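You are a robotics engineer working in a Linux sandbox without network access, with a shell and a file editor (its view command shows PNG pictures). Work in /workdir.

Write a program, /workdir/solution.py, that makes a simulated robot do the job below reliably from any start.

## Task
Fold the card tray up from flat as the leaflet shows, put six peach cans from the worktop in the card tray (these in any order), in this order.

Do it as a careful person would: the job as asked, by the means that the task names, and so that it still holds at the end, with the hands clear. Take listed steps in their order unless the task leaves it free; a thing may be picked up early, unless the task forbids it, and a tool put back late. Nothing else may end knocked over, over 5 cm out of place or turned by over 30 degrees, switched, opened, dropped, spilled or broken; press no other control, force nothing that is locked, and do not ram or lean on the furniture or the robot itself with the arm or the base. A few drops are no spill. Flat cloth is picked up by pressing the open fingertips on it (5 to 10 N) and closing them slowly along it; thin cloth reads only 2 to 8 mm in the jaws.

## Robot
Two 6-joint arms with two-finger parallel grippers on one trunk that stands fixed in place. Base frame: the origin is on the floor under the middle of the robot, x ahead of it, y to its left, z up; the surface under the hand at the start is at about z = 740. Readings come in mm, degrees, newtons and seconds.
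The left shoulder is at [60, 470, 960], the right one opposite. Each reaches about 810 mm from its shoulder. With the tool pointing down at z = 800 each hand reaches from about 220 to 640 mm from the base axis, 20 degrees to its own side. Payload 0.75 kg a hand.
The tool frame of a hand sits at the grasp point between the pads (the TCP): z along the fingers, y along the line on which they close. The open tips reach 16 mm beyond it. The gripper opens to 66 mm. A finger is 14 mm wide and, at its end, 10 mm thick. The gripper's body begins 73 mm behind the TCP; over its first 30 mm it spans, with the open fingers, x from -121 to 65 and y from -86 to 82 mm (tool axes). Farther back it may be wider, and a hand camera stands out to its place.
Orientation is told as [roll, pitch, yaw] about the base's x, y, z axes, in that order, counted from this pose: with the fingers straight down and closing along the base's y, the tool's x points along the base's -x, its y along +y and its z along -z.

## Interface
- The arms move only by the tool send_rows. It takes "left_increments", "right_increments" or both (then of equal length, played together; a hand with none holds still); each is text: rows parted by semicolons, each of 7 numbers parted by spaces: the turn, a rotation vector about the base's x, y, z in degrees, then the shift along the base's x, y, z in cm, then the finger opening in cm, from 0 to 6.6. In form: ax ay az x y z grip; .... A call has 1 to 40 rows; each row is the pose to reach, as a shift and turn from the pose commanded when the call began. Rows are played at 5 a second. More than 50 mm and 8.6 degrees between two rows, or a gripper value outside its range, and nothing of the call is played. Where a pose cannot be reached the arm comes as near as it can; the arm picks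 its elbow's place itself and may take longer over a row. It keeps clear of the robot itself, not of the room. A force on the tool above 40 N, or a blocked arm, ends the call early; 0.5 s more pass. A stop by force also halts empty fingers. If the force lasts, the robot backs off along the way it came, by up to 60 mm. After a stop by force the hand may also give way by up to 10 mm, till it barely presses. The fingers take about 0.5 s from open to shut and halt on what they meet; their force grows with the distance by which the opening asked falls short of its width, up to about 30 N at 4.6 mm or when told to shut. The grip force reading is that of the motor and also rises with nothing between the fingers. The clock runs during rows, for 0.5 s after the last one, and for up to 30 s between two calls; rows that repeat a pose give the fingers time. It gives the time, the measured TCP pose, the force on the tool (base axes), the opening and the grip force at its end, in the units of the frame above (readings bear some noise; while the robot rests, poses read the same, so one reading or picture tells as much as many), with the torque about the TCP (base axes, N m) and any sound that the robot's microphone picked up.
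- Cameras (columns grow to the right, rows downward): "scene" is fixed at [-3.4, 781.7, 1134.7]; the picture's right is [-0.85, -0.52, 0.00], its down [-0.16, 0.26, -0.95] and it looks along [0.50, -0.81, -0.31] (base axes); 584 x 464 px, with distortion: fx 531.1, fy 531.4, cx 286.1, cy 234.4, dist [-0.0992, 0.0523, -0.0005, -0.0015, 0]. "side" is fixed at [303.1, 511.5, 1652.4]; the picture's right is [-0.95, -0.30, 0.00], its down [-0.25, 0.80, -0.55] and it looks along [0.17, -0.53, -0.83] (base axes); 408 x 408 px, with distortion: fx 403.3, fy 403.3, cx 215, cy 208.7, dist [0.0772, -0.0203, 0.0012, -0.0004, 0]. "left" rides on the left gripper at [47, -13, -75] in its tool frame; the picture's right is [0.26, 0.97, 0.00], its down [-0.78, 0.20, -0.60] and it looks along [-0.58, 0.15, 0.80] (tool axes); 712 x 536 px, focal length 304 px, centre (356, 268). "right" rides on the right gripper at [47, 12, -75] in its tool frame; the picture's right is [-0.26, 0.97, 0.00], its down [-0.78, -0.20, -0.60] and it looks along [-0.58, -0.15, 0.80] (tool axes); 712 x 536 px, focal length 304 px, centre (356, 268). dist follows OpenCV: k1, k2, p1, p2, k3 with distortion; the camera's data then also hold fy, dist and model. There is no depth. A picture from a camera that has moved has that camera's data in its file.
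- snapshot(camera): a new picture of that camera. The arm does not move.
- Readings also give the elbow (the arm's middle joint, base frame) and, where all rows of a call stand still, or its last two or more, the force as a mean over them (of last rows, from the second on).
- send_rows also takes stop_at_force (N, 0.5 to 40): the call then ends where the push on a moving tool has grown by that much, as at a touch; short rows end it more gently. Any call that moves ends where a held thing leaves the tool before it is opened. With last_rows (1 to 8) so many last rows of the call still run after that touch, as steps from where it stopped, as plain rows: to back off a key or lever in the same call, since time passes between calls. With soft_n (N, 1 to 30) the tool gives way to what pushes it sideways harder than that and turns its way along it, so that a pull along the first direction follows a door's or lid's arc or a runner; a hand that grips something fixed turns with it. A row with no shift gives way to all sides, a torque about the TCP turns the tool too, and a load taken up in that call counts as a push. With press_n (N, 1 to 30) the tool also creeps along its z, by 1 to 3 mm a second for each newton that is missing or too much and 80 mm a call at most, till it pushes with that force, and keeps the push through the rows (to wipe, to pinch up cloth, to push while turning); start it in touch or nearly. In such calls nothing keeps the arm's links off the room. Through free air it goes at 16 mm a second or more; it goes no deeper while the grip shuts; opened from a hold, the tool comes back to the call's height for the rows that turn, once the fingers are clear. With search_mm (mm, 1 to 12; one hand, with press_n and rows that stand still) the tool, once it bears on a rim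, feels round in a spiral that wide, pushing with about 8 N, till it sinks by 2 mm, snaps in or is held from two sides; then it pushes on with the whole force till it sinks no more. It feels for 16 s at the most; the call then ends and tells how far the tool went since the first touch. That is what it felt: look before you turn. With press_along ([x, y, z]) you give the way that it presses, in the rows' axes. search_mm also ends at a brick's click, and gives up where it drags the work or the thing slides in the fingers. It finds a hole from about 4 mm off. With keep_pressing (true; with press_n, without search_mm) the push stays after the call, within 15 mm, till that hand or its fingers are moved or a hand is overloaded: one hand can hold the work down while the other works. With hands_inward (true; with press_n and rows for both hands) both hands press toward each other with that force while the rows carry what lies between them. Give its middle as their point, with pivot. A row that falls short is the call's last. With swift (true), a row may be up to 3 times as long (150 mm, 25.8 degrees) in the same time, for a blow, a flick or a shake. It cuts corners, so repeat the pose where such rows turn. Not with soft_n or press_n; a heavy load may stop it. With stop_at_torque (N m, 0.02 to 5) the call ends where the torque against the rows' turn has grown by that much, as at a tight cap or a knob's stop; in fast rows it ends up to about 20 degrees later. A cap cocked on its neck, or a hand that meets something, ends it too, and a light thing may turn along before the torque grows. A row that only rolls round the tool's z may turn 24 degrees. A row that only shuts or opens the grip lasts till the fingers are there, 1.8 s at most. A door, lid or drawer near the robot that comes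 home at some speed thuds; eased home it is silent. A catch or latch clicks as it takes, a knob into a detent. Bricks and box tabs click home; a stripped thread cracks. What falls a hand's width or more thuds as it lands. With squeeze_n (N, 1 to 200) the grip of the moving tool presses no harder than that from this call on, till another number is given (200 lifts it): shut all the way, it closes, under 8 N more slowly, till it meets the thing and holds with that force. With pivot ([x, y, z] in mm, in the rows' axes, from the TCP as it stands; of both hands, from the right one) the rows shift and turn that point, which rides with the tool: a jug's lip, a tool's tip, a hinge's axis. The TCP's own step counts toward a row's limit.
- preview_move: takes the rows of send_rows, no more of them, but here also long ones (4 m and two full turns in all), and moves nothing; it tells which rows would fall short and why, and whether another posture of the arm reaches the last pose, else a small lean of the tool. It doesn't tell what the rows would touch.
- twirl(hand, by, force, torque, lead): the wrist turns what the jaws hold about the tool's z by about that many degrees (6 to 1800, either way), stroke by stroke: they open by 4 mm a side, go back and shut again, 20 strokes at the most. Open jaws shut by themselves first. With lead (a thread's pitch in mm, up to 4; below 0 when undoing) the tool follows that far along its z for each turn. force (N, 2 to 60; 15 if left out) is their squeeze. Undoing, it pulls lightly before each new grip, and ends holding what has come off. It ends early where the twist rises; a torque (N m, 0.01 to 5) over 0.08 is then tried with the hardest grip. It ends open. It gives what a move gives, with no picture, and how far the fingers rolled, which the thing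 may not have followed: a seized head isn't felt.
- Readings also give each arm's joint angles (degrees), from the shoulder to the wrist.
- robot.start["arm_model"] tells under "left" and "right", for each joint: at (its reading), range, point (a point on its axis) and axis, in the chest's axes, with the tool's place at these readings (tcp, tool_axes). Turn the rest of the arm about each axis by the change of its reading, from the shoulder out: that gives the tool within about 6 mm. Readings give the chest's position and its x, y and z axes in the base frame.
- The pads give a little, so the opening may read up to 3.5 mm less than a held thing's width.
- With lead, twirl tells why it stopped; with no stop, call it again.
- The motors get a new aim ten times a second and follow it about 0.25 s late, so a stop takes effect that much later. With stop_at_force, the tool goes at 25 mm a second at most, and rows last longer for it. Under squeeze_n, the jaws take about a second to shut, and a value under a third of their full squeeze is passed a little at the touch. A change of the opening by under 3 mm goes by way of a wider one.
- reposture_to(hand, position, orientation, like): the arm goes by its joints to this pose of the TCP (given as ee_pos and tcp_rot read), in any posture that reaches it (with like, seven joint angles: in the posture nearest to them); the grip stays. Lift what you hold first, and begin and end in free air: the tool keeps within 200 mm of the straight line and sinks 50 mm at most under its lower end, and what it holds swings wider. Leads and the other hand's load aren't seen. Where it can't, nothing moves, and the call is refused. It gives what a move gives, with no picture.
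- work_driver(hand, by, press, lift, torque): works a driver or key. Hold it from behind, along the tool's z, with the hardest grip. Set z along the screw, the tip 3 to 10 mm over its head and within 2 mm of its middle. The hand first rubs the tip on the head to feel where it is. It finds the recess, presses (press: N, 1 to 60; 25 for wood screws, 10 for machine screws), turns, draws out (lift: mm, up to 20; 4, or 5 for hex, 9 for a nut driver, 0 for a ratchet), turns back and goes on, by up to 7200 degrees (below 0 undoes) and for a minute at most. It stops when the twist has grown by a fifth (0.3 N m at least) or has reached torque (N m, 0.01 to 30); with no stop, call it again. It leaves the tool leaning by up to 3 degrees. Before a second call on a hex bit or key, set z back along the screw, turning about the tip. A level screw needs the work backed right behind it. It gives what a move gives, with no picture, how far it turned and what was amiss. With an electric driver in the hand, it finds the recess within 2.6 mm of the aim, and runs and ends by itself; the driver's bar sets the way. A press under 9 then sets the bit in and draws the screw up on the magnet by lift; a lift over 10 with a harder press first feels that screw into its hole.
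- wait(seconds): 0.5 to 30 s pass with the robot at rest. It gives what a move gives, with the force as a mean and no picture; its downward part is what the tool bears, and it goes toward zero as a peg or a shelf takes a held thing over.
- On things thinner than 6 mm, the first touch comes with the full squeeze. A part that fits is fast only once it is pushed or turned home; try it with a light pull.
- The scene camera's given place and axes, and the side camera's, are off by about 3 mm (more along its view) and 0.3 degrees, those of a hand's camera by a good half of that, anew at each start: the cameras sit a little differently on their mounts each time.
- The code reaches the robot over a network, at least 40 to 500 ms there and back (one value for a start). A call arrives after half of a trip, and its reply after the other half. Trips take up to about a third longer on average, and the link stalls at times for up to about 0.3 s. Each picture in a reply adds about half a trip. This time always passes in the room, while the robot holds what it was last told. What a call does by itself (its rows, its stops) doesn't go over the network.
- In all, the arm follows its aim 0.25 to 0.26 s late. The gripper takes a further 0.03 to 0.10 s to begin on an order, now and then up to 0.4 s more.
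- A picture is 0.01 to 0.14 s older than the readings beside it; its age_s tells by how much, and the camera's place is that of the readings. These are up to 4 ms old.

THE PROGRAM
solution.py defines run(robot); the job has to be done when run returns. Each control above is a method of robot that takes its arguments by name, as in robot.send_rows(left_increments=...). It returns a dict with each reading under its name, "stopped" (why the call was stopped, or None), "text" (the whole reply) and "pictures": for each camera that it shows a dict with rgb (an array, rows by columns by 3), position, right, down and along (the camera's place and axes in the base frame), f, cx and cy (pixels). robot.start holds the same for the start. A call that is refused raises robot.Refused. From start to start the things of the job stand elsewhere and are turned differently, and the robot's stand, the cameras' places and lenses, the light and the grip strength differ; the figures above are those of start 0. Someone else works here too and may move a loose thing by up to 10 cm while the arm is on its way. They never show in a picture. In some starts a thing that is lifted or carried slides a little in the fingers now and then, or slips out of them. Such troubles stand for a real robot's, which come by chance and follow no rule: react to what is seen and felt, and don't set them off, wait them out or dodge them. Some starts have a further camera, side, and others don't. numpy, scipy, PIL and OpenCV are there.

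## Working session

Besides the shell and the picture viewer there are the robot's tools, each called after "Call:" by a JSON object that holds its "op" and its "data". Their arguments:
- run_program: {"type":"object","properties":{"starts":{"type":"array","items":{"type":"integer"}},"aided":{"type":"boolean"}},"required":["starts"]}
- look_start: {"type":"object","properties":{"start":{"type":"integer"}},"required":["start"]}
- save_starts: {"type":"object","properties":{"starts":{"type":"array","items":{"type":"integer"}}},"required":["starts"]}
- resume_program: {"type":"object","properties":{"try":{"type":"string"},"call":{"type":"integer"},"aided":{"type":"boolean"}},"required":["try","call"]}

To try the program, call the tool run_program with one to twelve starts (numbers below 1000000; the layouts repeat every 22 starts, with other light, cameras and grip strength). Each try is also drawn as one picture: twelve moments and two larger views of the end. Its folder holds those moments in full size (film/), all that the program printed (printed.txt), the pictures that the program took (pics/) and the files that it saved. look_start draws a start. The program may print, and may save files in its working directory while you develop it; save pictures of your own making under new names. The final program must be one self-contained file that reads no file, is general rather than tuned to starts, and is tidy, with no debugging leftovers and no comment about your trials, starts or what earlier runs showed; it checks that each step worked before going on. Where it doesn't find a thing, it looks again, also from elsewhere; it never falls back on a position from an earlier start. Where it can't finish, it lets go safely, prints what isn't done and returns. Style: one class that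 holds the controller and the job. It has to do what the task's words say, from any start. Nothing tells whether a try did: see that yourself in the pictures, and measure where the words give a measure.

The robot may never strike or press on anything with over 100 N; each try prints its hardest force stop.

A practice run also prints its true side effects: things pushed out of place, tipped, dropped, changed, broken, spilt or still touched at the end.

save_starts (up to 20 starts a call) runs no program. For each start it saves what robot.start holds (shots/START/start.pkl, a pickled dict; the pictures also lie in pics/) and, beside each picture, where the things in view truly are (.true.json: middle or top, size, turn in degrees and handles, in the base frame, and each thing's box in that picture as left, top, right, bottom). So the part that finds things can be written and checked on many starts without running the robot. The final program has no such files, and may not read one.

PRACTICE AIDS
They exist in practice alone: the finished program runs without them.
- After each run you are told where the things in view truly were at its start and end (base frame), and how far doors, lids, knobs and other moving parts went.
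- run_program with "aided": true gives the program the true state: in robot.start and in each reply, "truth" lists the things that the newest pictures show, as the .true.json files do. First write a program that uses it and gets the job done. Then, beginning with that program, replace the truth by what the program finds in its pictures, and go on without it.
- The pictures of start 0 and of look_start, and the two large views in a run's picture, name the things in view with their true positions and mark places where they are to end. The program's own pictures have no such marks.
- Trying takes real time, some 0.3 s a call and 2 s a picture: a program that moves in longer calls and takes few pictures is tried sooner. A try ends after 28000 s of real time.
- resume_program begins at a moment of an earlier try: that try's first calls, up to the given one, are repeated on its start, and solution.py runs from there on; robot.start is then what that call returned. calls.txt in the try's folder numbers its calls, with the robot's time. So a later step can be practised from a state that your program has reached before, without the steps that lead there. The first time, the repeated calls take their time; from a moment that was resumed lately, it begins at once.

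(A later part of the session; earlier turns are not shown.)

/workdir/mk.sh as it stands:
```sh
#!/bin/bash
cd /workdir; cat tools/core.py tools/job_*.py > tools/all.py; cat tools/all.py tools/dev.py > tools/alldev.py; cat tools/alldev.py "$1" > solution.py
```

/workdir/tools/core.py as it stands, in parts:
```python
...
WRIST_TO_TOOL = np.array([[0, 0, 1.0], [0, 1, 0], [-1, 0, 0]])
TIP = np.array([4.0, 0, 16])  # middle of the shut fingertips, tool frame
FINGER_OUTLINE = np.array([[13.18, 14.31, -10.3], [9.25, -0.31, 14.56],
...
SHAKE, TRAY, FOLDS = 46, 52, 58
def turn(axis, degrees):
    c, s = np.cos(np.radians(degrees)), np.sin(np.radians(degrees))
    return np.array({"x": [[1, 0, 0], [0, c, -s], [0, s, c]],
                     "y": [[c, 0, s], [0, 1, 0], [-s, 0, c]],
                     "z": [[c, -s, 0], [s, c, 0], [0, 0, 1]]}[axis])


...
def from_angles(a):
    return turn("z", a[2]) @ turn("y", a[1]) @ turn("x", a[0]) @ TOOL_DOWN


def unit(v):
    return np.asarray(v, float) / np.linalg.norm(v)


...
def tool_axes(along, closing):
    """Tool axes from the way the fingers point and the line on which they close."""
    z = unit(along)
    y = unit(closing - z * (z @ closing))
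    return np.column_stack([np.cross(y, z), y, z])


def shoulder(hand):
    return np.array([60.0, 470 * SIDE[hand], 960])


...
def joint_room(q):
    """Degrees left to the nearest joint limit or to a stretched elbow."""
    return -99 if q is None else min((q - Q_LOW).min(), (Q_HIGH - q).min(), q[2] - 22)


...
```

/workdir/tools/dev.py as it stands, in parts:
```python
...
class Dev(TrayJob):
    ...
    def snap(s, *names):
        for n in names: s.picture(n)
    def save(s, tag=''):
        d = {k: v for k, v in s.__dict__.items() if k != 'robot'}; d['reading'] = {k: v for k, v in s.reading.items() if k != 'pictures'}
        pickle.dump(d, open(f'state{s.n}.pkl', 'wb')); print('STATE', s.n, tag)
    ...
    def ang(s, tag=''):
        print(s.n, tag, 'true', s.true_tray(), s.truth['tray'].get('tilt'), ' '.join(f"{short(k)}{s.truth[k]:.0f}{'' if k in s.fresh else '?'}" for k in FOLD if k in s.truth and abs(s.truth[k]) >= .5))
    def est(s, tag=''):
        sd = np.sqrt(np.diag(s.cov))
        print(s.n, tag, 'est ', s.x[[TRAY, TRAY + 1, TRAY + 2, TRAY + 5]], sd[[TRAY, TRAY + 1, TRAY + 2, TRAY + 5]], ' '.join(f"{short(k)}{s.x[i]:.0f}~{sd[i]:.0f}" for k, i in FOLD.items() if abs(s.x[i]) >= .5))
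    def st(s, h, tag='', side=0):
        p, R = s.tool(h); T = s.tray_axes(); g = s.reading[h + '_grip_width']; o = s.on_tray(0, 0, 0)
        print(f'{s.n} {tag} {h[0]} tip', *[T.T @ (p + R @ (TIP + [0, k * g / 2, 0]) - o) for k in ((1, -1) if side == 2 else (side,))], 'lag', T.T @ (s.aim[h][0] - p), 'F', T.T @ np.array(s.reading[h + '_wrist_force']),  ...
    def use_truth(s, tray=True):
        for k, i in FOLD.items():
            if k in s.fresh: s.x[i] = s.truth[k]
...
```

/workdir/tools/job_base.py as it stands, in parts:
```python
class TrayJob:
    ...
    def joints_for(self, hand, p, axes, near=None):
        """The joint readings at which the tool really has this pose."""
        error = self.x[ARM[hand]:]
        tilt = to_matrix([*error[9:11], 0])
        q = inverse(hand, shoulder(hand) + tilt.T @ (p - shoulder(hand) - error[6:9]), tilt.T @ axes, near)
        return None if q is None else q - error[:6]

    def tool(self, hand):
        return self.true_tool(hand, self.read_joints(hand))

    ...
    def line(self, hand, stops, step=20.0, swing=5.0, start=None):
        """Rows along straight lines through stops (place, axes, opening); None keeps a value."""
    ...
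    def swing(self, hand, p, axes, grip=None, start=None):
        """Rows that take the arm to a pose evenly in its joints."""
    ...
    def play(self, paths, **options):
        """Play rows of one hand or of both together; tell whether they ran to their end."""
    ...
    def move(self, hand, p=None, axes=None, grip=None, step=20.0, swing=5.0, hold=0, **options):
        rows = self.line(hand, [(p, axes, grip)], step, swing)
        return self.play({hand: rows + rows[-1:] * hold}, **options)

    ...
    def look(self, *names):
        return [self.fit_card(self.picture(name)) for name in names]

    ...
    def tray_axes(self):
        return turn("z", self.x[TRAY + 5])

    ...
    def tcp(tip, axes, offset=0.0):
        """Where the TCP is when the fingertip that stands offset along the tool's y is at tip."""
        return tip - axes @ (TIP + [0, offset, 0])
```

View /workdir/v/a.png

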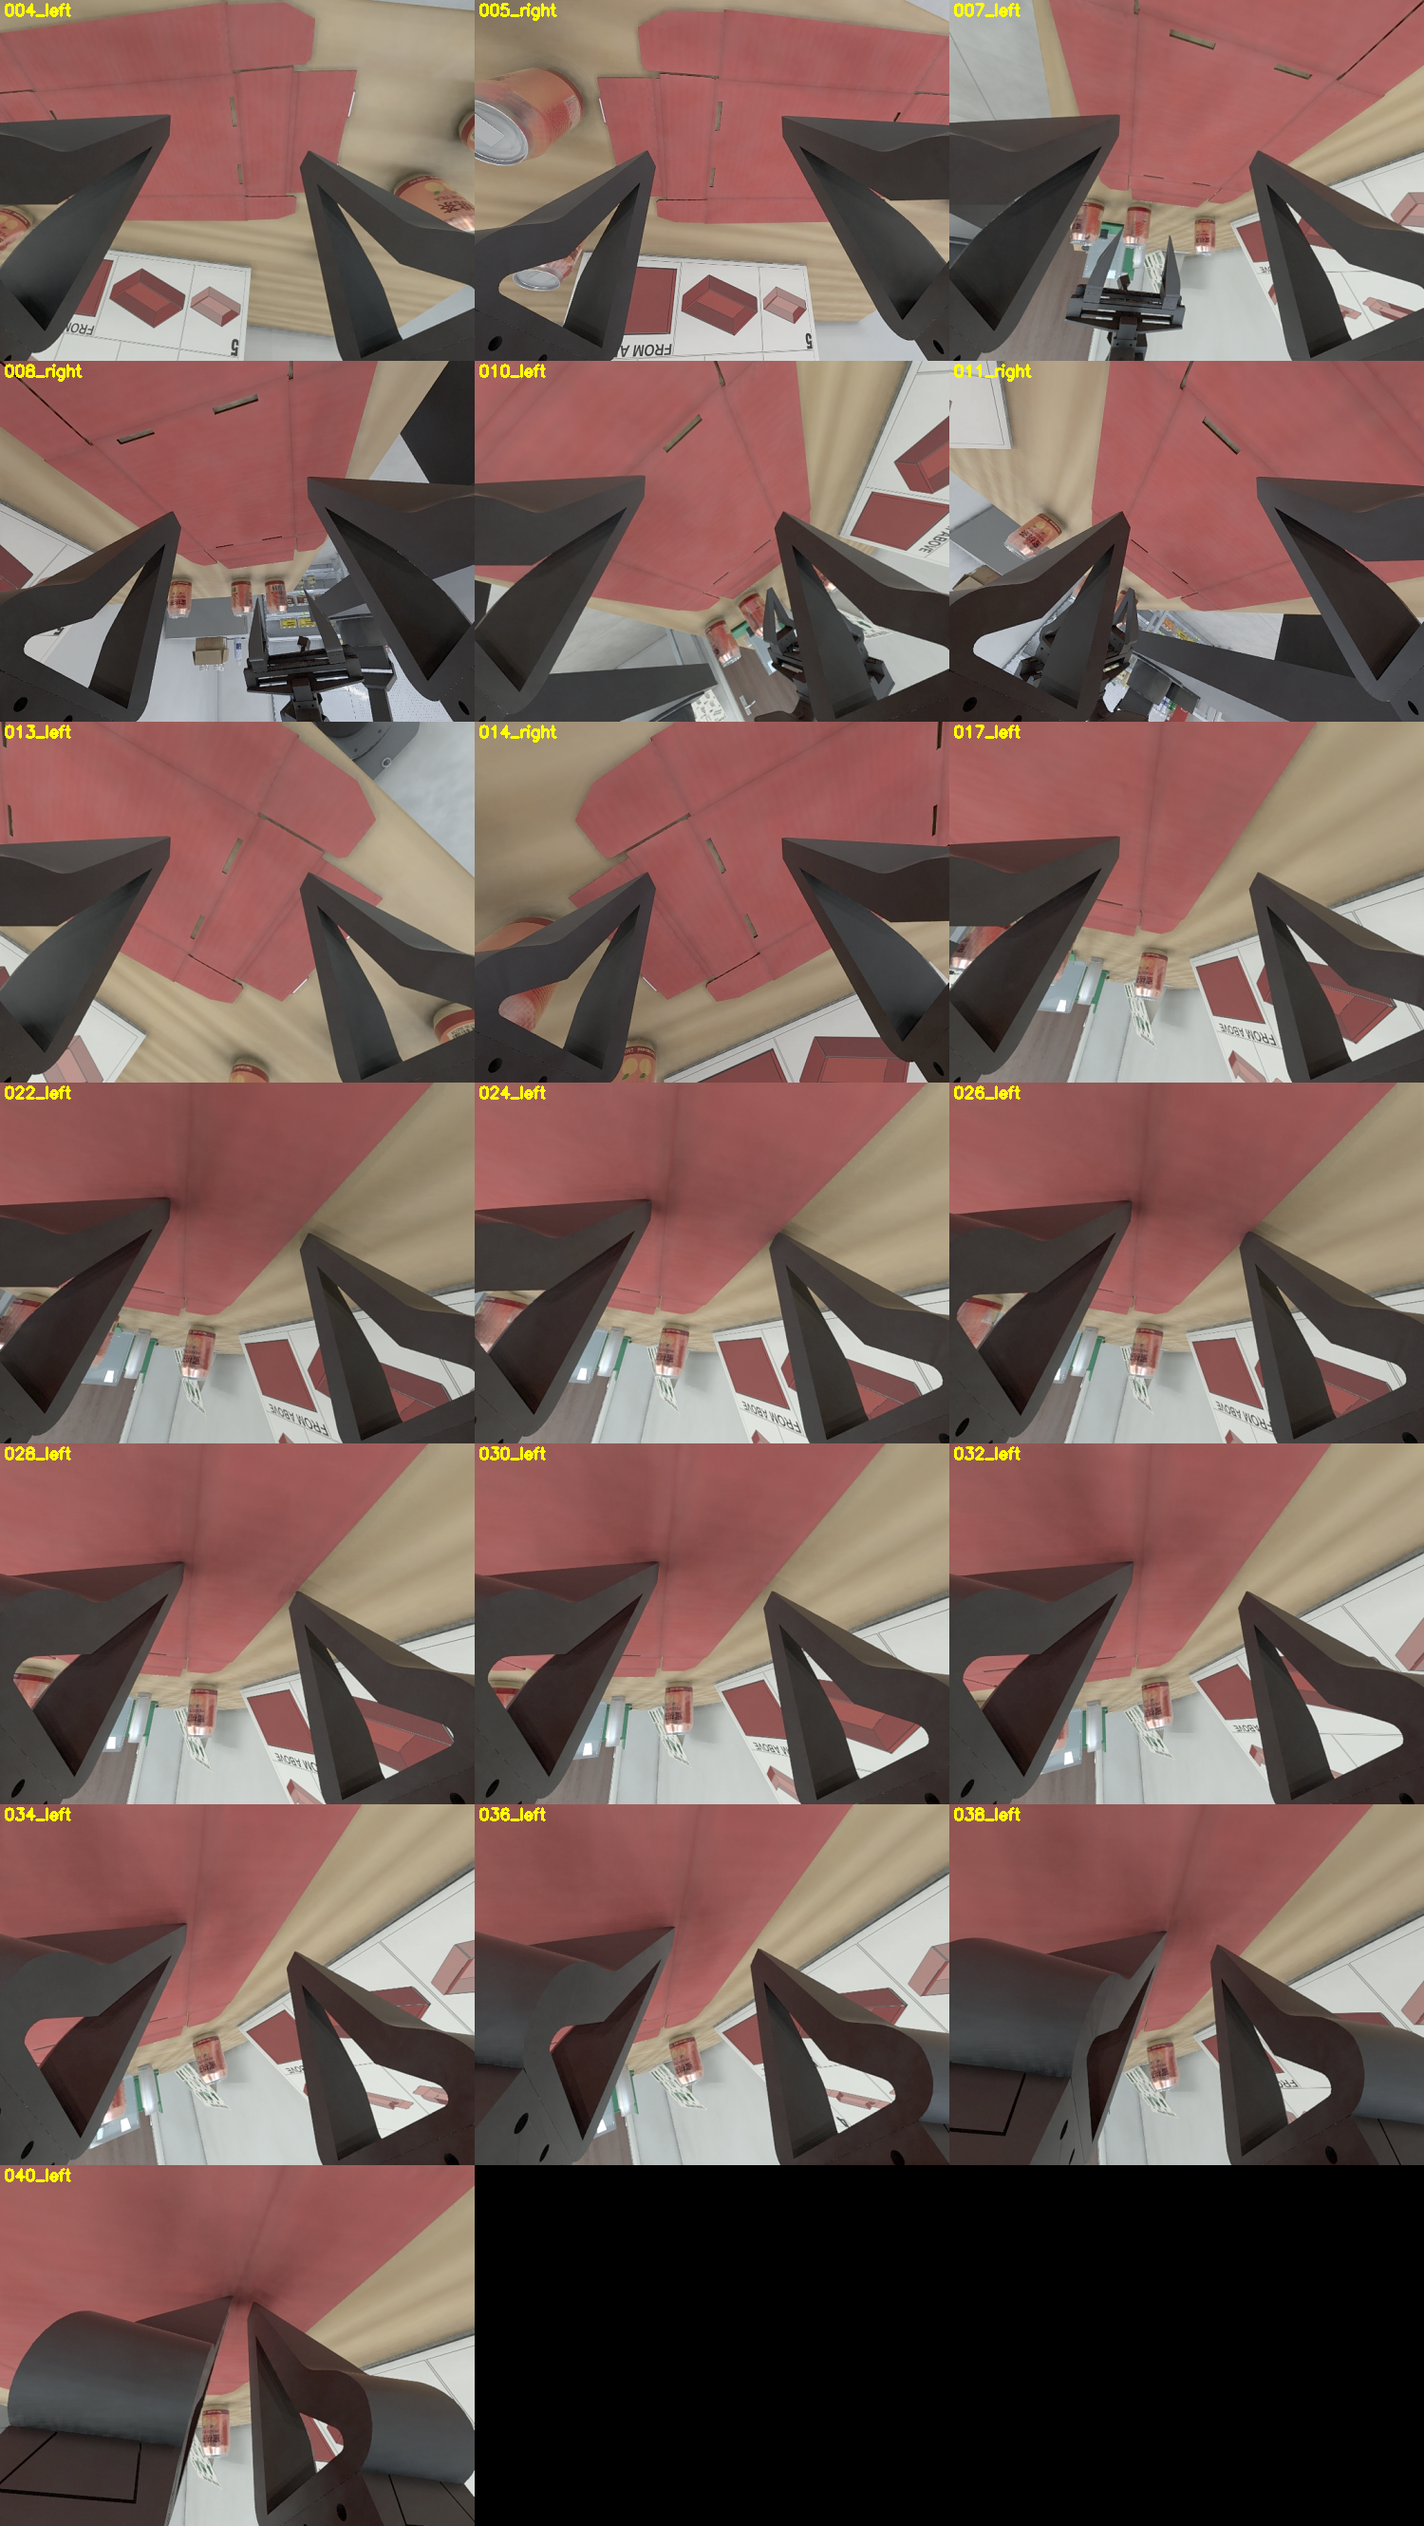

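View /workdir/start0/pics/000_side.png

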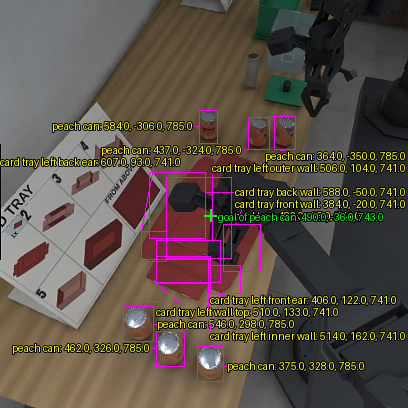

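View /workdir/start0/pics/000_scene.png

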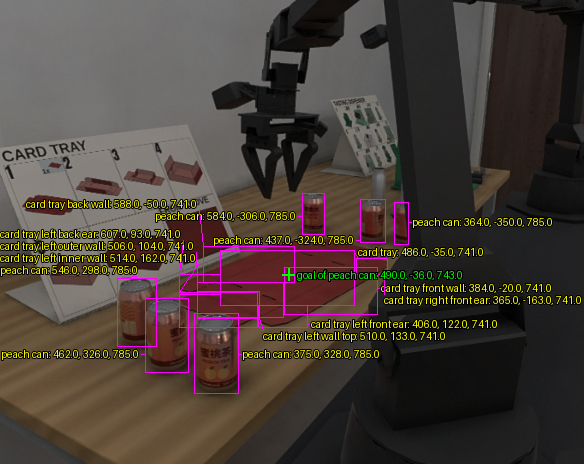

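```bash
cd /workdir && cat > exp/e8.py <<'EOF'
def run(robot):
    b=Dev(robot,'/workdir/runs/010_start9/state14.pkl'); T=b.tray_axes(); P=b.on_tray
    b.play({'right':b.swing('right',[330,-230,900],from_angles([0,0,20]))})
    R0=tool_axes(T@[0,-.5,-1],T@[1,0,0]); h='left'
    rot=lambda a: T@turn('y',-a)@T.T@R0
    R=rot(-3.5)
    near=P(68,40,3)
    b.play({h:b.swing(h,b.tcp(near+[0,0,30],R,-33),R,66)}); b.st(h,'',2); b.look(h); b.est(); near=P(68,40,3)
    for dz in (8,2,-3,-8):
        b.move(h,b.tcp(near+[0,0,dz],R,-33),R,step=8); b.st(h,dz,2)
    b.snap(h); b.save()
    for g in (60,56):
        b.move(h,b.tcp(near+[0,0,-8],R,-g/2),R,g,hold=1); b.st(h,g,2); print(b.reading[h+'_grip_force']); b.snap(h); b.ang()
    for a,g in ((2,56),(10,56),(18,56),(26,53),(35,50),(35,40),(30,25),(20,10)):
        R2=rot(a)
        b.move(h,b.tcp(near+[0,0,-8],R2,-g/2),R2,g,swing=2); b.st(h,(a,g),2);print(b.reading[h+'_grip_force']); b.snap(h); b.ang()
    b.save()
EOF
./mk.sh exp/e8.py
```

```text
(no output)
```

Call:
{"op": "resume_program", "data": {"try": "010_start9", "call": 14, "aided": true}}

```text
start 9: the program ran to its end; ended at 43 s after 28 calls; force stops 0; side effects: can tray is still touched; picture: runs/011_start9/film.png
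truly, at the start (base frame, mm): card tray middle [405.0, -49.0, 741.0], turned -80.0 degrees; peach can middle [563.0, 243.0, 785.0], turned -9.0 degrees; card tray inside top [409.0, -48.0, 743.0], turned -80.0 degrees; peach can middle [401.0, -318.0, 785.0], turned -46.0 degrees; peach can middle [326.0, 300.0, 785.0], turned -140.0 degrees; peach can middle [573.0, -323.0, 785.0], turned -133.0 degrees; peach can middle [415.0, 282.0, 785.0], turned -85.0 degrees; peach can middle [303.0, -346.0, 785.0], turned -117.0 degrees; card tray right front ear middle [330.0, -209.0, 741.0], turned to 0.0 degrees (shut 90.0, open 0.0); card tray right outer wall middle [430.0, -187.0, 741.0], turned to 0.0 degrees (shut 90.0, open 0.0); card tray right wall top middle [435.0, -216.0, 741.0], turned to 0.0 degrees (shut 90.0, open 0.0); card tray right inner wall middle [440.0, -245.0, 741.0], turned to 0.0 degrees (shut 90.0, open 0.0); card tray front wall middle [304.0, -67.0, 741.0], turned to 0.0 degrees (shut 90.0, open 0.0); card tray right back ear middle [531.0, -173.0, 741.0], turned to 0.0 degrees (shut 90.0, open 0.0); card tray left wall top middle [375.0, 118.0, 741.0], turned to 0.0 degrees (shut 90.0, open 0.0); card tray left inner wall middle [370.0, 147.0, 741.0], turned to 0.0 degrees (shut 90.0, open 0.0)
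truly, at the end (base frame, mm): card tray middle [404.0, -52.0, 741.0], turned -80.0 degrees; peach can middle [563.0, 243.0, 785.0], turned -9.0 degrees; card tray inside top [408.0, -51.0, 743.0], turned -80.0 degrees; peach can middle [401.0, -318.0, 785.0], turned -46.0 degrees; peach can middle [326.0, 300.0, 785.0], turned -140.0 degrees; peach can middle [573.0, -323.0, 785.0], turned -133.0 degrees; peach can middle [415.0, 282.0, 785.0], turned -85.0 degrees; peach can middle [303.0, -346.0, 785.0], turned -117.0 degrees; card tray back wall middle [505.0, -34.0, 742.0], turned to 0.1 degrees (shut 90.0, open 0.0); card tray left back ear middle [479.0, 108.0, 742.0], turned to 0.0 degrees (shut 90.0, open 0.0); card tray left outer wall middle [379.0, 86.0, 741.0], turned to 0.0 degrees (shut 90.0, open 0.0); card tray left wall top middle [374.0, 115.0, 742.0], turned to -0.0 degrees (shut 90.0, open 0.0); card tray right front ear middle [329.0, -212.0, 742.0], turned to 0.0 degrees (shut 90.0, open 0.0); card tray left inner wall middle [369.0, 144.0, 742.0], turned to -0.0 degrees (shut 90.0, open 0.0); card tray front wall middle [302.0, -70.0, 742.0], turned to -0.0 degrees (shut 90.0, open 0.0); card tray right back ear middle [529.0, -176.0, 742.0], turned to 0.1 degrees (shut 90.0, open 0.0)
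truly, parts that move: card tray right front ear turns from 90 (shut) to 0 (open) degrees: 0 at the start, 0 to 0 on the way, 0 at the end; card tray right outer wall turns from 90 (shut) to 0 (open) degrees: 0 at the start, 0 to 0 on the way, 0 at the end; card tray right wall top turns from 90 (shut) to 0 (open) degrees: 0 at the start, 0 to 0 on the way, -0 at the end; card tray right inner wall turns from 90 (shut) to 0 (open) degrees: 0 at the start, 0 to 0 on the way, 0 at the end; card tray front wall turns from 90 (shut) to 0 (open) degrees: 0 at the start, 0 to 0 on the way, -0 at the end; card tray right back ear turns from 90 (shut) to 0 (open) degrees: 0 at the start, 0 to 0.1 on the way, 0.1 at the end; card tray left wall top turns from 90 (shut) to 0 (open) degrees: 0 at the start, 0 to 0 on the way, -0 at the end; card tray left inner wall turns from 90 (shut) to 0 (open) degrees: 0 at the start, 0 to 0 on the way, -0 at the end
16  l tip [134.3  39.5  31.5] [68.5 39.  35.4] lag [-0.4  0.8 -2.5] F [-6.3  7.6  1.5] g 65.9
17  est  [403.1 -50.6 739.5  10.1] [2.  2.  0.9 0.2] 
18 8 l tip [135.3  39.7  10.2] [69.5 39.5 13.9] lag [-1.3  0.3 -3. ] F [ 1.9 -1.9  2.1] g 65.9
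19 2 l tip [135.2  38.8   3.9] [69.4 38.7  7.7] lag [-1.3  1.2 -2.8] F [-6.8  6.6  3. ] g 65.9
20 -3 l tip [135.   39.    0.4] [69.4 38.9  4.3] lag [-1.2  1.  -4.3] F [-3.7  5.2  5.6] g 65.8
21 -8 l tip [135.4  38.9   0.2] [70.  38.8  4.1] lag [-1.7  1.1 -9.1] F [-6.2 10.6 11.5] g 65.5
STATE 22 
23 60 l tip [134.7  38.7   0.2] [75.4 38.2  3.1] lag [-6.9  1.3 -8.4] F [ 5.6 -3.4 11. ] g 59.3
0.1
24  true [405. -49. 741.  10.] 0 
25 56 l tip [133.4  38.6   0.3] [76.8 38.   2.8] lag [-8.8  1.3 -8.2] F [ 8.7 -5.3  9.7] g 56.6
2.4
26  true [406. -49. 742.  10.] 0 
27 (2, 56) l tip [129.6  39.4   5.4] [74.6 38.9  3.1] lag [-6.   0.7 -8.2] F [ 5.9 -4.   2.3] g 55.0
0.1
28  true [404. -49. 741.  10.] 0 
29 (10, 56) l tip [128.2  39.1  13.9] [73.7 38.6  3.8] lag [-5.2  0.9 -8.9] F [ 5.5 -5.   1.7] g 55.4
0.0
30  true [404. -49. 741.  10.] 0 
31 (18, 56) l tip [125.9  38.   22.4] [73.3 37.4  4.9] lag [-4.8  2.1 -9.9] F [ 5.5 -4.9  1.4] g 55.4
0.0
32  true [404. -51. 741.  10.] 0 
33 (26, 53) l tip [119.   38.1  29.7] [71.9 37.6  6.4] lag [ -3.5   1.8 -11.3] F [ 3.7 -5.9  0.8] g 52.6
0.1
34  true [403. -51. 741.  10.] 0 
35 (35, 50) l tip [112.7  37.5  36.7] [72.1 36.8  7.8] lag [ -3.8   2.7 -12.8] F [ 3.7 -4.6  0.1] g 49.8
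0.1
36  true [404. -51. 741.  10.] 0 
37 (35, 40) l tip [105.2  38.1  29.4] [73.9 37.6  7.1] lag [ -5.    2.  -11.6] F [2.  1.  8.7] g 38.4
0.1
38  true [404. -51. 741.  10.] 0 
39 (30, 25) l tip [96.8 38.3 19.3] [75.7 38.   6.5] lag [ -7.1   1.7 -11.4] F [-0.8  6.7  9.3] g 24.7
0.1
40  true [405. -51. 741.  10.] 0 
41 (20, 10) l tip [82.7 37.7  8.2] [74.3 37.6  5.1] lag [-5.6  2.1 -9.8] F [-1.1  5.7  7. ] g 9.0
0.0
42  true [404. -52. 741.  10.] 0 
STATE 42
```

```bash
cd /workdir && cat > exp/e9.py <<'EOF'
def run(robot):
    b=Dev(robot,'/workdir/runs/010_start9/state14.pkl'); T=b.tray_axes(); P=b.on_tray
    b.play({'right':b.swing('right',[330,-230,900],from_angles([0,0,20]))})
    h='left'; spot=P(-30,50,3); w=unit((spot-shoulder(h))*[1,1,0]); side=np.cross([0,0,1],w); out=[]
    for L,rolls in ((0,[0]),(8,range(-150,180,60)),(18,range(165,-180,-30)),(30,range(-165,180,30)),(42,range(120,-130,-30))):
        z=w*np.sin(np.radians(L))-np.array([0,0,np.cos(np.radians(L))])
        for r in rolls:
            R=tool_axes(z,side)@turn('z',r)
            g=20; off=10*np.sign(-R[2,1])
            b.play({h:b.line(h,[(b.aim[h][0]+[0,0,20],None,g)])+b.swing(h,b.tcp(spot+[0,0,20],R,off),R,g,start=(b.aim[h][0]+[0,0,20],b.aim[h][1],g))+b.line(h,[(b.tcp(spot+[0,0,-6],R,off),R,g)],step=7,start=(b.tcp(spot+[0,0,20],R,off),R,g))})
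            p,A=b.tool(h); out.append((L,r,p,A,b.reading[h+'_grip_width'],b.reading[h+'_wrist_force'],b.aim[h][0]))
    b.snap(h); b.ang()
    pickle.dump((out,b.x[TRAY+2]),open('sup.pkl','wb'))
EOF
./mk.sh exp/e9.py
```

```text
(no output)
```

Call:
{"op": "resume_program", "data": {"try": "010_start9", "call": 14, "aided": true}}

```text
start 9: the program crashed; ended at 116 s after 34 calls; force stops 0; side effects: can tray is still touched; picture: runs/012_start9/film.png
truly, at the start (base frame, mm): card tray middle [405.0, -49.0, 741.0], turned -80.0 degrees; peach can middle [563.0, 243.0, 785.0], turned -9.0 degrees; card tray inside top [409.0, -48.0, 743.0], turned -80.0 degrees; peach can middle [401.0, -318.0, 785.0], turned -46.0 degrees; peach can middle [326.0, 300.0, 785.0], turned -140.0 degrees; peach can middle [573.0, -323.0, 785.0], turned -133.0 degrees; peach can middle [415.0, 282.0, 785.0], turned -85.0 degrees; peach can middle [303.0, -346.0, 785.0], turned -117.0 degrees; card tray right front ear middle [330.0, -209.0, 741.0], turned to 0.0 degrees (shut 90.0, open 0.0); card tray right outer wall middle [430.0, -187.0, 741.0], turned to 0.0 degrees (shut 90.0, open 0.0); card tray right wall top middle [435.0, -216.0, 741.0], turned to 0.0 degrees (shut 90.0, open 0.0); card tray right inner wall middle [440.0, -245.0, 741.0], turned to 0.0 degrees (shut 90.0, open 0.0); card tray front wall middle [304.0, -67.0, 741.0], turned to 0.0 degrees (shut 90.0, open 0.0); card tray right back ear middle [531.0, -173.0, 741.0], turned to 0.0 degrees (shut 90.0, open 0.0); card tray left wall top middle [375.0, 118.0, 741.0], turned to 0.0 degrees (shut 90.0, open 0.0); card tray left inner wall middle [370.0, 147.0, 741.0], turned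 to 0.0 degrees (shut 90.0, open 0.0)
truly, at the end (base frame, mm): card tray middle [430.0, -92.0, 741.0], turned -81.0 degrees; peach can middle [563.0, 243.0, 785.0], turned -9.0 degrees; card tray inside top [434.0, -91.0, 743.0], turned -81.0 degrees; peach can middle [405.0, -345.0, 785.0], turned -54.0 degrees; peach can middle [326.0, 300.0, 785.0], turned -140.0 degrees; peach can middle [573.0, -323.0, 785.0], turned -133.0 degrees; peach can middle [415.0, 282.0, 785.0], turned -85.0 degrees; peach can middle [303.0, -346.0, 785.0], turned -117.0 degrees; card tray left outer wall middle [407.0, 46.0, 742.0], turned to 0.0 degrees (shut 90.0, open 0.0); card tray left front ear middle [306.0, 34.0, 742.0], turned to 0.0 degrees (shut 90.0, open 0.0); card tray left wall top middle [402.0, 76.0, 742.0], turned to -0.0 degrees (shut 90.0, open 0.0); card tray front wall middle [328.0, -108.0, 742.0], turned to 0.1 degrees (shut 90.0, open 0.0); card tray left inner wall middle [398.0, 105.0, 742.0], turned to -0.0 degrees (shut 90.0, open 0.0); card tray left back ear middle [507.0, 67.0, 742.0], turned to 0.0 degrees (shut 90.0, open 0.0); card tray right front ear middle [353.0, -251.0, 742.0], turned to -0.0 degrees (shut 90.0, open 0.0); card tray back wall middle [532.0, -75.0, 742.0], turned to 0.1 degrees (shut 90.0, open 0.0)
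truly, parts that move: card tray right front ear turns from 90 (shut) to 0 (open) degrees: 0 at the start, 0 to 0 on the way, -0 at the end; card tray right outer wall turns from 90 (shut) to 0 (open) degrees: 0 at the start, 0 to 0 on the way, 0 at the end; card tray right wall top turns from 90 (shut) to 0 (open) degrees: 0 at the start, 0 to 0 on the way, 0 at the end; card tray right inner wall turns from 90 (shut) to 0 (open) degrees: 0 at the start, 0 to 0 on the way, 0 at the end; card tray front wall turns from 90 (shut) to 0 (open) degrees: 0 at the start, 0 to 0.1 on the way, 0.1 at the end; card tray right back ear turns from 90 (shut) to 0 (open) degrees: 0 at the start, 0 to 0 on the way, 0 at the end; card tray left wall top turns from 90 (shut) to 0 (open) degrees: 0 at the start, 0 to 0 on the way, -0 at the end; card tray left inner wall turns from 90 (shut) to 0 (open) degrees: 0 at the start, 0 to 0 on the way, -0 at the end
Traceback (most recent call last):
  File "solution.py", line 576, in run
    b.play({h:b.line(h,[(b.aim[h][0]+[0,0,20],None,g)])+b.swing(h,b.tcp(spot+[0,0,20],R,off),R,g,start=(b.aim[h][0]+[0,0,20],b.aim[h][1],g))+b.line(h,[(b.tcp(spot+[0,0,-6],R,off),R,g)],step=7,start=(b.tcp(spot+[0,0,20],R,off),R,g))})
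                                                        ~~~~~~~^^^^^^^^^^^^^^^^^^^^^^^^^^^^^^^^^^^^^^^^^^^^^^^^^^^^^^^^^^^^^^^^^^^^^^^^^^^^^
  File "solution.py", line 271, in swing
    raise Unfinished(f"the {hand} arm cannot reach {np.round(p)}")
<run_path>.Unfinished: the left arm cannot reach [365.  -4. 781.]
```

```bash
cd /workdir && cat > /tmp/s.py <<'EOF'
import pickle,glob,numpy as np
np.set_printoptions(precision=2,suppress=True,linewidth=200)
out,z0=pickle.load(open(sorted(glob.glob('/workdir/runs/*/sup.pkl'))[-1],'rb'))
for L,r,p,A,g,F,aim in out:
    d=-A[2]; h=p[2]-z0-3-abs(d[1])*g/2
    ch=max(np.dot([x,0,16],d) for x in (-.7,9.2))
    print(L,r,d,round(h,2),'chisel',round(ch,2),'diff',round(h-ch,2),'lagz',round(aim[2]-p[2],1),F[2],g)
EOF
python3 /tmp/s.py
```

```text
Traceback (most recent call last):
  File "/tmp/s.py", line 3, in <module>
    out,z0=pickle.load(open(sorted(glob.glob('/workdir/runs/*/sup.pkl'))[-1],'rb'))
                            ~~~~~~~~~~~~~~~~~~~~~~~~~~~~~~~~~~~~~~~~~~~~^^^^
IndexError: list index out of range
```

```bash
cd /workdir && python3 - <<'EOF'
s=open('exp/e9.py').read()
s=s.replace("            b.play({h:b.line(h,[(b.aim","            if joint_room(b.joints_for(h,b.tcp(spot,R,off),R))<8 or joint_room(b.joints_for(h,b.tcp(spot+[0,0,20],R,off),R))<5: continue\n            b.play({h:b.line(h,[(b.aim")
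open('exp/e9.py','w').write(s)
EOF
./mk.sh exp/e9.py
```

```text
(no output)
```

Call:
{"op": "resume_program", "data": {"try": "010_start9", "call": 14, "aided": true}}

```text
start 9: the program ran to its end; ended at 110 s after 33 calls; force stops 0; side effects: can tray is still touched; picture: runs/013_start9/film.png
truly, at the start (base frame, mm): card tray middle [405.0, -49.0, 741.0], turned -80.0 degrees; peach can middle [563.0, 243.0, 785.0], turned -9.0 degrees; card tray inside top [409.0, -48.0, 743.0], turned -80.0 degrees; peach can middle [401.0, -318.0, 785.0], turned -46.0 degrees; peach can middle [326.0, 300.0, 785.0], turned -140.0 degrees; peach can middle [573.0, -323.0, 785.0], turned -133.0 degrees; peach can middle [415.0, 282.0, 785.0], turned -85.0 degrees; peach can middle [303.0, -346.0, 785.0], turned -117.0 degrees; card tray right front ear middle [330.0, -209.0, 741.0], turned to 0.0 degrees (shut 90.0, open 0.0); card tray right outer wall middle [430.0, -187.0, 741.0], turned to 0.0 degrees (shut 90.0, open 0.0); card tray right wall top middle [435.0, -216.0, 741.0], turned to 0.0 degrees (shut 90.0, open 0.0); card tray right inner wall middle [440.0, -245.0, 741.0], turned to 0.0 degrees (shut 90.0, open 0.0); card tray front wall middle [304.0, -67.0, 741.0], turned to 0.0 degrees (shut 90.0, open 0.0); card tray right back ear middle [531.0, -173.0, 741.0], turned to 0.0 degrees (shut 90.0, open 0.0); card tray left wall top middle [375.0, 118.0, 741.0], turned to 0.0 degrees (shut 90.0, open 0.0); card tray left inner wall middle [370.0, 147.0, 741.0], turned to 0.0 degrees (shut 90.0, open 0.0)
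truly, at the end (base frame, mm): card tray middle [429.0, -83.0, 741.0], turned -81.0 degrees; peach can middle [563.0, 243.0, 785.0], turned -9.0 degrees; card tray inside top [433.0, -83.0, 743.0], turned -81.0 degrees; peach can middle [404.0, -337.0, 785.0], turned -54.0 degrees; peach can middle [326.0, 300.0, 785.0], turned -140.0 degrees; peach can middle [573.0, -323.0, 785.0], turned -133.0 degrees; peach can middle [415.0, 282.0, 785.0], turned -85.0 degrees; peach can middle [303.0, -346.0, 785.0], turned -117.0 degrees; card tray left front ear middle [305.0, 42.0, 742.0], turned to 0.0 degrees (shut 90.0, open 0.0); card tray left outer wall middle [407.0, 55.0, 742.0], turned to 0.0 degrees (shut 90.0, open 0.0); card tray front wall middle [328.0, -100.0, 742.0], turned to 0.1 degrees (shut 90.0, open 0.0); card tray left wall top middle [402.0, 84.0, 742.0], turned to -0.0 degrees (shut 90.0, open 0.0); card tray left inner wall middle [397.0, 113.0, 742.0], turned to -0.0 degrees (shut 90.0, open 0.0); card tray right front ear middle [353.0, -242.0, 742.0], turned to 0.0 degrees (shut 90.0, open 0.0); card tray left back ear middle [506.0, 76.0, 742.0], turned to 0.0 degrees (shut 90.0, open 0.0); card tray back wall middle [531.0, -66.0, 742.0], turned to 0.0 degrees (shut 90.0, open 0.0)
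truly, parts that move: card tray right front ear turns from 90 (shut) to 0 (open) degrees: 0 at the start, 0 to 0 on the way, 0 at the end; card tray right outer wall turns from 90 (shut) to 0 (open) degrees: 0 at the start, 0 to 0 on the way, 0 at the end; card tray right wall top turns from 90 (shut) to 0 (open) degrees: 0 at the start, 0 to 0 on the way, 0 at the end; card tray right inner wall turns from 90 (shut) to 0 (open) degrees: 0 at the start, 0 to 0 on the way, 0 at the end; card tray front wall turns from 90 (shut) to 0 (open) degrees: 0 at the start, 0 to 0.1 on the way, 0.1 at the end; card tray right back ear turns from 90 (shut) to 0 (open) degrees: 0 at the start, 0 to 0 on the way, 0 at the end; card tray left wall top turns from 90 (shut) to 0 (open) degrees: 0 at the start, 0 to 0 on the way, -0 at the end; card tray left inner wall turns from 90 (shut) to 0 (open) degrees: 0 at the start, 0 to 0 on the way, -0 at the end
47  true [429. -83. 741.   9.] 0
```

```bash
cd /workdir && python3 /tmp/s.py
```

```text
0 0 [0.01 0.   1.  ] 14.39 chisel 16.07 diff -1.67 lagz -4.4 6.4 20.0
8 -150 [-0.13  0.07  0.99] 15.44 chisel 15.92 diff -0.48 lagz -6.1 8.6 20.3
8 -90 [0.   0.15 0.99] 15.74 chisel 15.86 diff -0.12 lagz -6.0 5.5 20.3
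8 -30 [0.13 0.07 0.99] 15.57 chisel 17.0 diff -1.43 lagz -5.3 6.5 20.0
8 30 [ 0.13 -0.07  0.99] 15.61 chisel 16.99 diff -1.38 lagz -5.3 5.2 20.0
8 90 [-0.   -0.14  0.99] 15.4 chisel 15.84 diff -0.44 lagz -5.6 6.6 20.1
8 150 [-0.13 -0.07  0.99] 15.45 chisel 15.92 diff -0.47 lagz -6.1 8.0 20.1
18 165 [-0.31 -0.08  0.95] 15.89 chisel 15.39 diff 0.5 lagz -7.8 6.5 19.8
18 135 [-0.22 -0.23  0.95] 16.41 chisel 15.31 diff 1.1 lagz -8.2 6.8 19.9
18 105 [-0.08 -0.31  0.95] 16.59 chisel 15.22 diff 1.37 lagz -7.8 6.7 20.1
18 75 [ 0.08 -0.31  0.95] 16.38 chisel 15.93 diff 0.46 lagz -7.0 7.8 20.1
18 45 [ 0.23 -0.23  0.95] 16.43 chisel 17.23 diff -0.8 lagz -6.4 8.2 20.0
18 15 [ 0.31 -0.08  0.95] 16.2 chisel 17.99 diff -1.79 lagz -5.8 6.8 20.0
18 -15 [0.31 0.08 0.95] 16.32 chisel 17.99 diff -1.67 lagz -5.9 5.8 20.0
18 -45 [0.23 0.23 0.95] 16.32 chisel 17.23 diff -0.91 lagz -6.3 7.1 20.0
18 -75 [0.08 0.3  0.95] 16.66 chisel 15.92 diff 0.74 lagz -7.2 6.2 20.0
18 -105 [-0.08  0.31  0.95] 16.06 chisel 15.24 diff 0.82 lagz -7.2 9.5 20.0
18 -135 [-0.23  0.22  0.95] 15.82 chisel 15.33 diff 0.49 lagz -7.5 9.8 19.8
18 -165 [-0.31  0.08  0.95] 16.04 chisel 15.39 diff 0.65 lagz -8.0 9.3 19.8
30 -165 [-0.5   0.13  0.86] 15.88 chisel 14.06 diff 1.82 lagz -10.0 10.3 19.7
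30 -135 [-0.36  0.37  0.86] 16.52 chisel 13.95 diff 2.57 lagz -10.2 9.7 19.8
30 -105 [-0.14  0.5   0.85] 16.39 chisel 13.77 diff 2.63 lagz -9.2 10.9 19.7
30 -75 [0.13 0.49 0.86] 16.92 chisel 14.98 diff 1.94 lagz -8.6 9.0 19.7
30 -45 [0.36 0.36 0.86] 16.9 chisel 17.06 diff -0.17 lagz -7.7 9.2 19.7
30 -15 [0.49 0.13 0.86] 16.41 chisel 18.3 diff -1.89 lagz -6.6 6.1 19.7
30 15 [ 0.49 -0.13  0.86] 16.35 chisel 18.29 diff -1.93 lagz -6.6 7.1 19.7
30 45 [ 0.36 -0.36  0.86] 16.89 chisel 17.08 diff -0.19 lagz -7.6 8.5 19.7
30 75 [ 0.13 -0.5   0.86] 16.99 chisel 14.93 diff 2.06 lagz -8.7 8.6 19.7
30 105 [-0.13 -0.5   0.86] 16.72 chisel 13.78 diff 2.94 lagz -9.5 10.0 19.7
30 135 [-0.36 -0.36  0.86] 16.4 chisel 13.99 diff 2.41 lagz -10.0 10.2 19.7
30 165 [-0.5  -0.13  0.85] 16.22 chisel 14.03 diff 2.19 lagz -10.3 9.3 19.6
```

```bash
cd /workdir
python3 - <<'EOF'
s=open('tools/core.py').read()
s=s.replace("TIP = np.array([4.0, 0, 16])  # middle of the shut fingertips, tool frame","TIP = np.array([0, 0, 15.0])  # middle of the shut fingertips, tool frame\nTIP_HALF_WIDTH, TIP_THICKNESS = 5.3, 7.0")
open('tools/core.py','w').write(s)
s=open('tools/dev.py').read()
s=s.replace("    def use_truth","""    def low(s, R): return TIP_HALF_WIDTH * abs(R[2, 0]) + TIP_THICKNESS * abs(R[2, 1])
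    def use_truth""")
open('tools/dev.py','w').write(s)
EOF
cat > exp/e10.py <<'EOF'
def run(robot):
    b=Dev(robot,'/workdir/runs/010_start9/state14.pkl'); T=b.tray_axes(); P=b.on_tray
    R0=tool_axes(T@[0,-.5,-1],T@[1,0,0]); h='left'; o='right'
    rot=lambda a: T@turn('y',-a)@T.T@R0
    R=rot(-6); H=tool_axes(T@[0,.6,-1],T@[-1,0,0])
    b.play({o:b.swing(o,b.tcp(P(-25,-15,30),H),H,66), h:b.swing(h,b.tcp(P(138,15,30),R,33),R,66)}); b.look(h,o); b.est()
    b.play({o:b.line(o,[(b.tcp(P(-25,-15,5+b.low(H)),H),H,66),(b.tcp(P(-25,-15,-14+b.low(H)),H),H,66)],step=8)}); b.st(o,'hold',2); b.look(h); b.est(); b.ang()
    b.move(h,b.tcp(P(137,15,-3+b.low(R)),R,33),R,step=8); b.st(h,'down',2); b.snap(h); b.save()
    for x,z in ((130,-2),(122,-1),(119,2),(118,6),(117,10),(116,16),(112,24),(105,32),(95,36),(85,36),(75,36)):
        b.move(h,b.tcp(P(x,15,z+b.low(R)),R,33),R,step=3); b.st(h,(x,z),2); b.snap(h); b.ang()
    b.save()
EOF
./mk.sh exp/e10.py
```

```text
(no output)
```

Call:
{"op": "resume_program", "data": {"try": "010_start9", "call": 14, "aided": true}}

```text
start 9: the program ran to its end; ended at 43 s after 29 calls; force stops 0; side effects: can tray is still touched; picture: runs/014_start9/film.png
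truly, at the start (base frame, mm): card tray middle [405.0, -49.0, 741.0], turned -80.0 degrees; peach can middle [563.0, 243.0, 785.0], turned -9.0 degrees; card tray inside top [409.0, -48.0, 743.0], turned -80.0 degrees; peach can middle [401.0, -318.0, 785.0], turned -46.0 degrees; peach can middle [326.0, 300.0, 785.0], turned -140.0 degrees; peach can middle [573.0, -323.0, 785.0], turned -133.0 degrees; peach can middle [415.0, 282.0, 785.0], turned -85.0 degrees; peach can middle [303.0, -346.0, 785.0], turned -117.0 degrees; card tray right front ear middle [330.0, -209.0, 741.0], turned to 0.0 degrees (shut 90.0, open 0.0); card tray right outer wall middle [430.0, -187.0, 741.0], turned to 0.0 degrees (shut 90.0, open 0.0); card tray right wall top middle [435.0, -216.0, 741.0], turned to 0.0 degrees (shut 90.0, open 0.0); card tray right inner wall middle [440.0, -245.0, 741.0], turned to 0.0 degrees (shut 90.0, open 0.0); card tray front wall middle [304.0, -67.0, 741.0], turned to 0.0 degrees (shut 90.0, open 0.0); card tray right back ear middle [531.0, -173.0, 741.0], turned to 0.0 degrees (shut 90.0, open 0.0); card tray left wall top middle [375.0, 118.0, 741.0], turned to 0.0 degrees (shut 90.0, open 0.0); card tray left inner wall middle [370.0, 147.0, 741.0], turned to 0.0 degrees (shut 90.0, open 0.0)
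truly, at the end (base frame, mm): card tray middle [405.0, -37.0, 741.0], turned -78.0 degrees; peach can middle [563.0, 243.0, 785.0], turned -9.0 degrees; card tray inside top [409.0, -37.0, 743.0], turned -78.0 degrees; peach can middle [401.0, -318.0, 785.0], turned -46.0 degrees; peach can middle [326.0, 300.0, 785.0], turned -140.0 degrees; peach can middle [573.0, -323.0, 785.0], turned -133.0 degrees; peach can middle [415.0, 282.0, 785.0], turned -85.0 degrees; peach can middle [303.0, -346.0, 785.0], turned -117.0 degrees; card tray back wall middle [506.0, -16.0, 742.0], turned to -0.0 degrees (shut 90.0, open 0.0); card tray front wall middle [304.0, -59.0, 742.0], turned to 0.5 degrees (shut 90.0, open 0.0); card tray right outer wall middle [435.0, -174.0, 742.0], turned to 0.0 degrees (shut 90.0, open 0.0); card tray right front ear middle [336.0, -200.0, 742.0], turned to 0.0 degrees (shut 90.0, open 0.0); card tray left outer wall middle [376.0, 99.0, 742.0], turned to 0.0 degrees (shut 90.0, open 0.0); card tray right wall top middle [441.0, -204.0, 742.0], turned to -0.0 degrees (shut 90.0, open 0.0); card tray left back ear middle [475.0, 125.0, 742.0], turned to 0.0 degrees (shut 90.0, open 0.0); card tray right back ear middle [535.0, -157.0, 742.0], turned to 0.0 degrees (shut 90.0, open 0.0)
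truly, parts that move: card tray right front ear turns from 90 (shut) to 0 (open) degrees: 0 at the start, 0 to 0 on the way, 0 at the end; card tray right outer wall turns from 90 (shut) to 0 (open) degrees: 0 at the start, 0 to 0 on the way, 0 at the end; card tray right wall top turns from 90 (shut) to 0 (open) degrees: 0 at the start, 0 to 0 on the way, -0 at the end; card tray right inner wall turns from 90 (shut) to 0 (open) degrees: 0 at the start, 0 to 0 on the way, 0 at the end; card tray front wall turns from 90 (shut) to 0 (open) degrees: 0 at the start, 0 to 0.5 on the way, 0.5 at the end; card tray right back ear turns from 90 (shut) to 0 (open) degrees: 0 at the start, 0 to 0 on the way, 0 at the end; card tray left wall top turns from 90 (shut) to 0 (open) degrees: 0 at the start, 0 to 0 on the way, 0 at the end; card tray left inner wall turns from 90 (shut) to 0 (open) degrees: 0 at the start, 0 to 0 on the way, 0 at the end
17  est  [402.9 -50.1 739.5  10.1] [1.9 1.9 0.9 0.2] 
18 hold r tip [-52.9 -10.4   6. ] [ 12.9 -11.3   6.8] lag [ -4.8  -3.9 -17.5] F [-8.2 -9.  21.9] g 65.8
19  est  [402.5 -50.5 739.6  10.1] [1.9 1.8 0.9 0.2] 
19  true [408. -44. 741.  10.] 0 
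20 down l tip [137.8  14.4   3.6] [72.2 14.2 10.3] lag [-0.8  0.6 -3.4] F [ 2.4 -1.4  2.4] g 65.9
STATE 21 
22 (130, -2) l tip [133.7  15.4   3.8] [68.1 15.3 10.5] lag [-3.7 -0.4 -2.6] F [  9.9 -12.2  -2.4] g 65.9
23  true [408. -43. 741.  10.] 0 
24 (122, -1) l tip [132.9  19.    4.4] [67.3 18.1 10.5] lag [-10.7  -3.6  -1.9] F [ 14.2 -11.8  -3.3] g 65.9
25  true [408. -41. 741.  11.] 0 
26 (119, 2) l tip [132.3  20.8   6.2] [66.6 19.7 12.2] lag [-13.   -5.3  -0.6] F [ 15.4 -10.8  -4.7] g 65.9
27  true [407. -40. 742.  11.] 0 W+2
28 (118, 6) l tip [130.6  23.7   8.4] [65.  22.6 14.5] lag [-12.3  -8.1   1. ] F [ 8.9 -2.1 -4.5] g 65.9
29  true [406. -39. 742.  12.] 0 W+5
30 (117, 10) l tip [130.8  24.5  10.6] [65.2 23.2 16.7] lag [-13.5  -8.8   2.8] F [12.3 -6.3 -6.1] g 65.9
31  true [406. -38. 742.  12.] 0 W+6
32 (116, 16) l tip [129.3  25.5  15.5] [63.7 24.3 21.6] lag [-13.1  -9.8   3.9] F [ 8.7  0.5 -6.2] g 65.9
33  true [405. -38. 742.  12.] 0 W+12
34 (112, 24) l tip [112.3  15.5  25. ] [46.8 15.6 32.1] lag [-0.4 -0.5  2. ] F [ 7.2 -8.9 -3.6] g 65.9
35  true [405. -38. 741.  12.] 0 W-0
36 (105, 32) l tip [104.8  16.   33.5] [39.2 16.1 40.3] lag [ 0.2 -0.9  1.6] F [ 6.8 -9.4 -3.1] g 65.9
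37  true [405. -38. 741.  12.] 0 W-0
38 (95, 36) l tip [95.3 15.4 37.5] [29.7 15.5 44.6] lag [-0.4 -0.4  1.5] F [  8.  -10.1  -3.3] g 65.9
39  true [405. -38. 741.  12.] 0 W-0
40 (85, 36) l tip [85.8 15.2 37.6] [20.2 15.5 44.4] lag [-0.8 -0.3  1.5] F [  7.2 -10.3  -2.9] g 65.9
41  true [405. -38. 741.  12.] 0 W-0
42 (75, 36) l tip [75.  15.1 38.1] [ 9.4 15.4 44.9] lag [-0.  -0.2  1. ] F [ 7.3 -8.4 -2. ] g 65.9
43  true [405. -37. 741.  12.] 0 W-0
STATE 43
```

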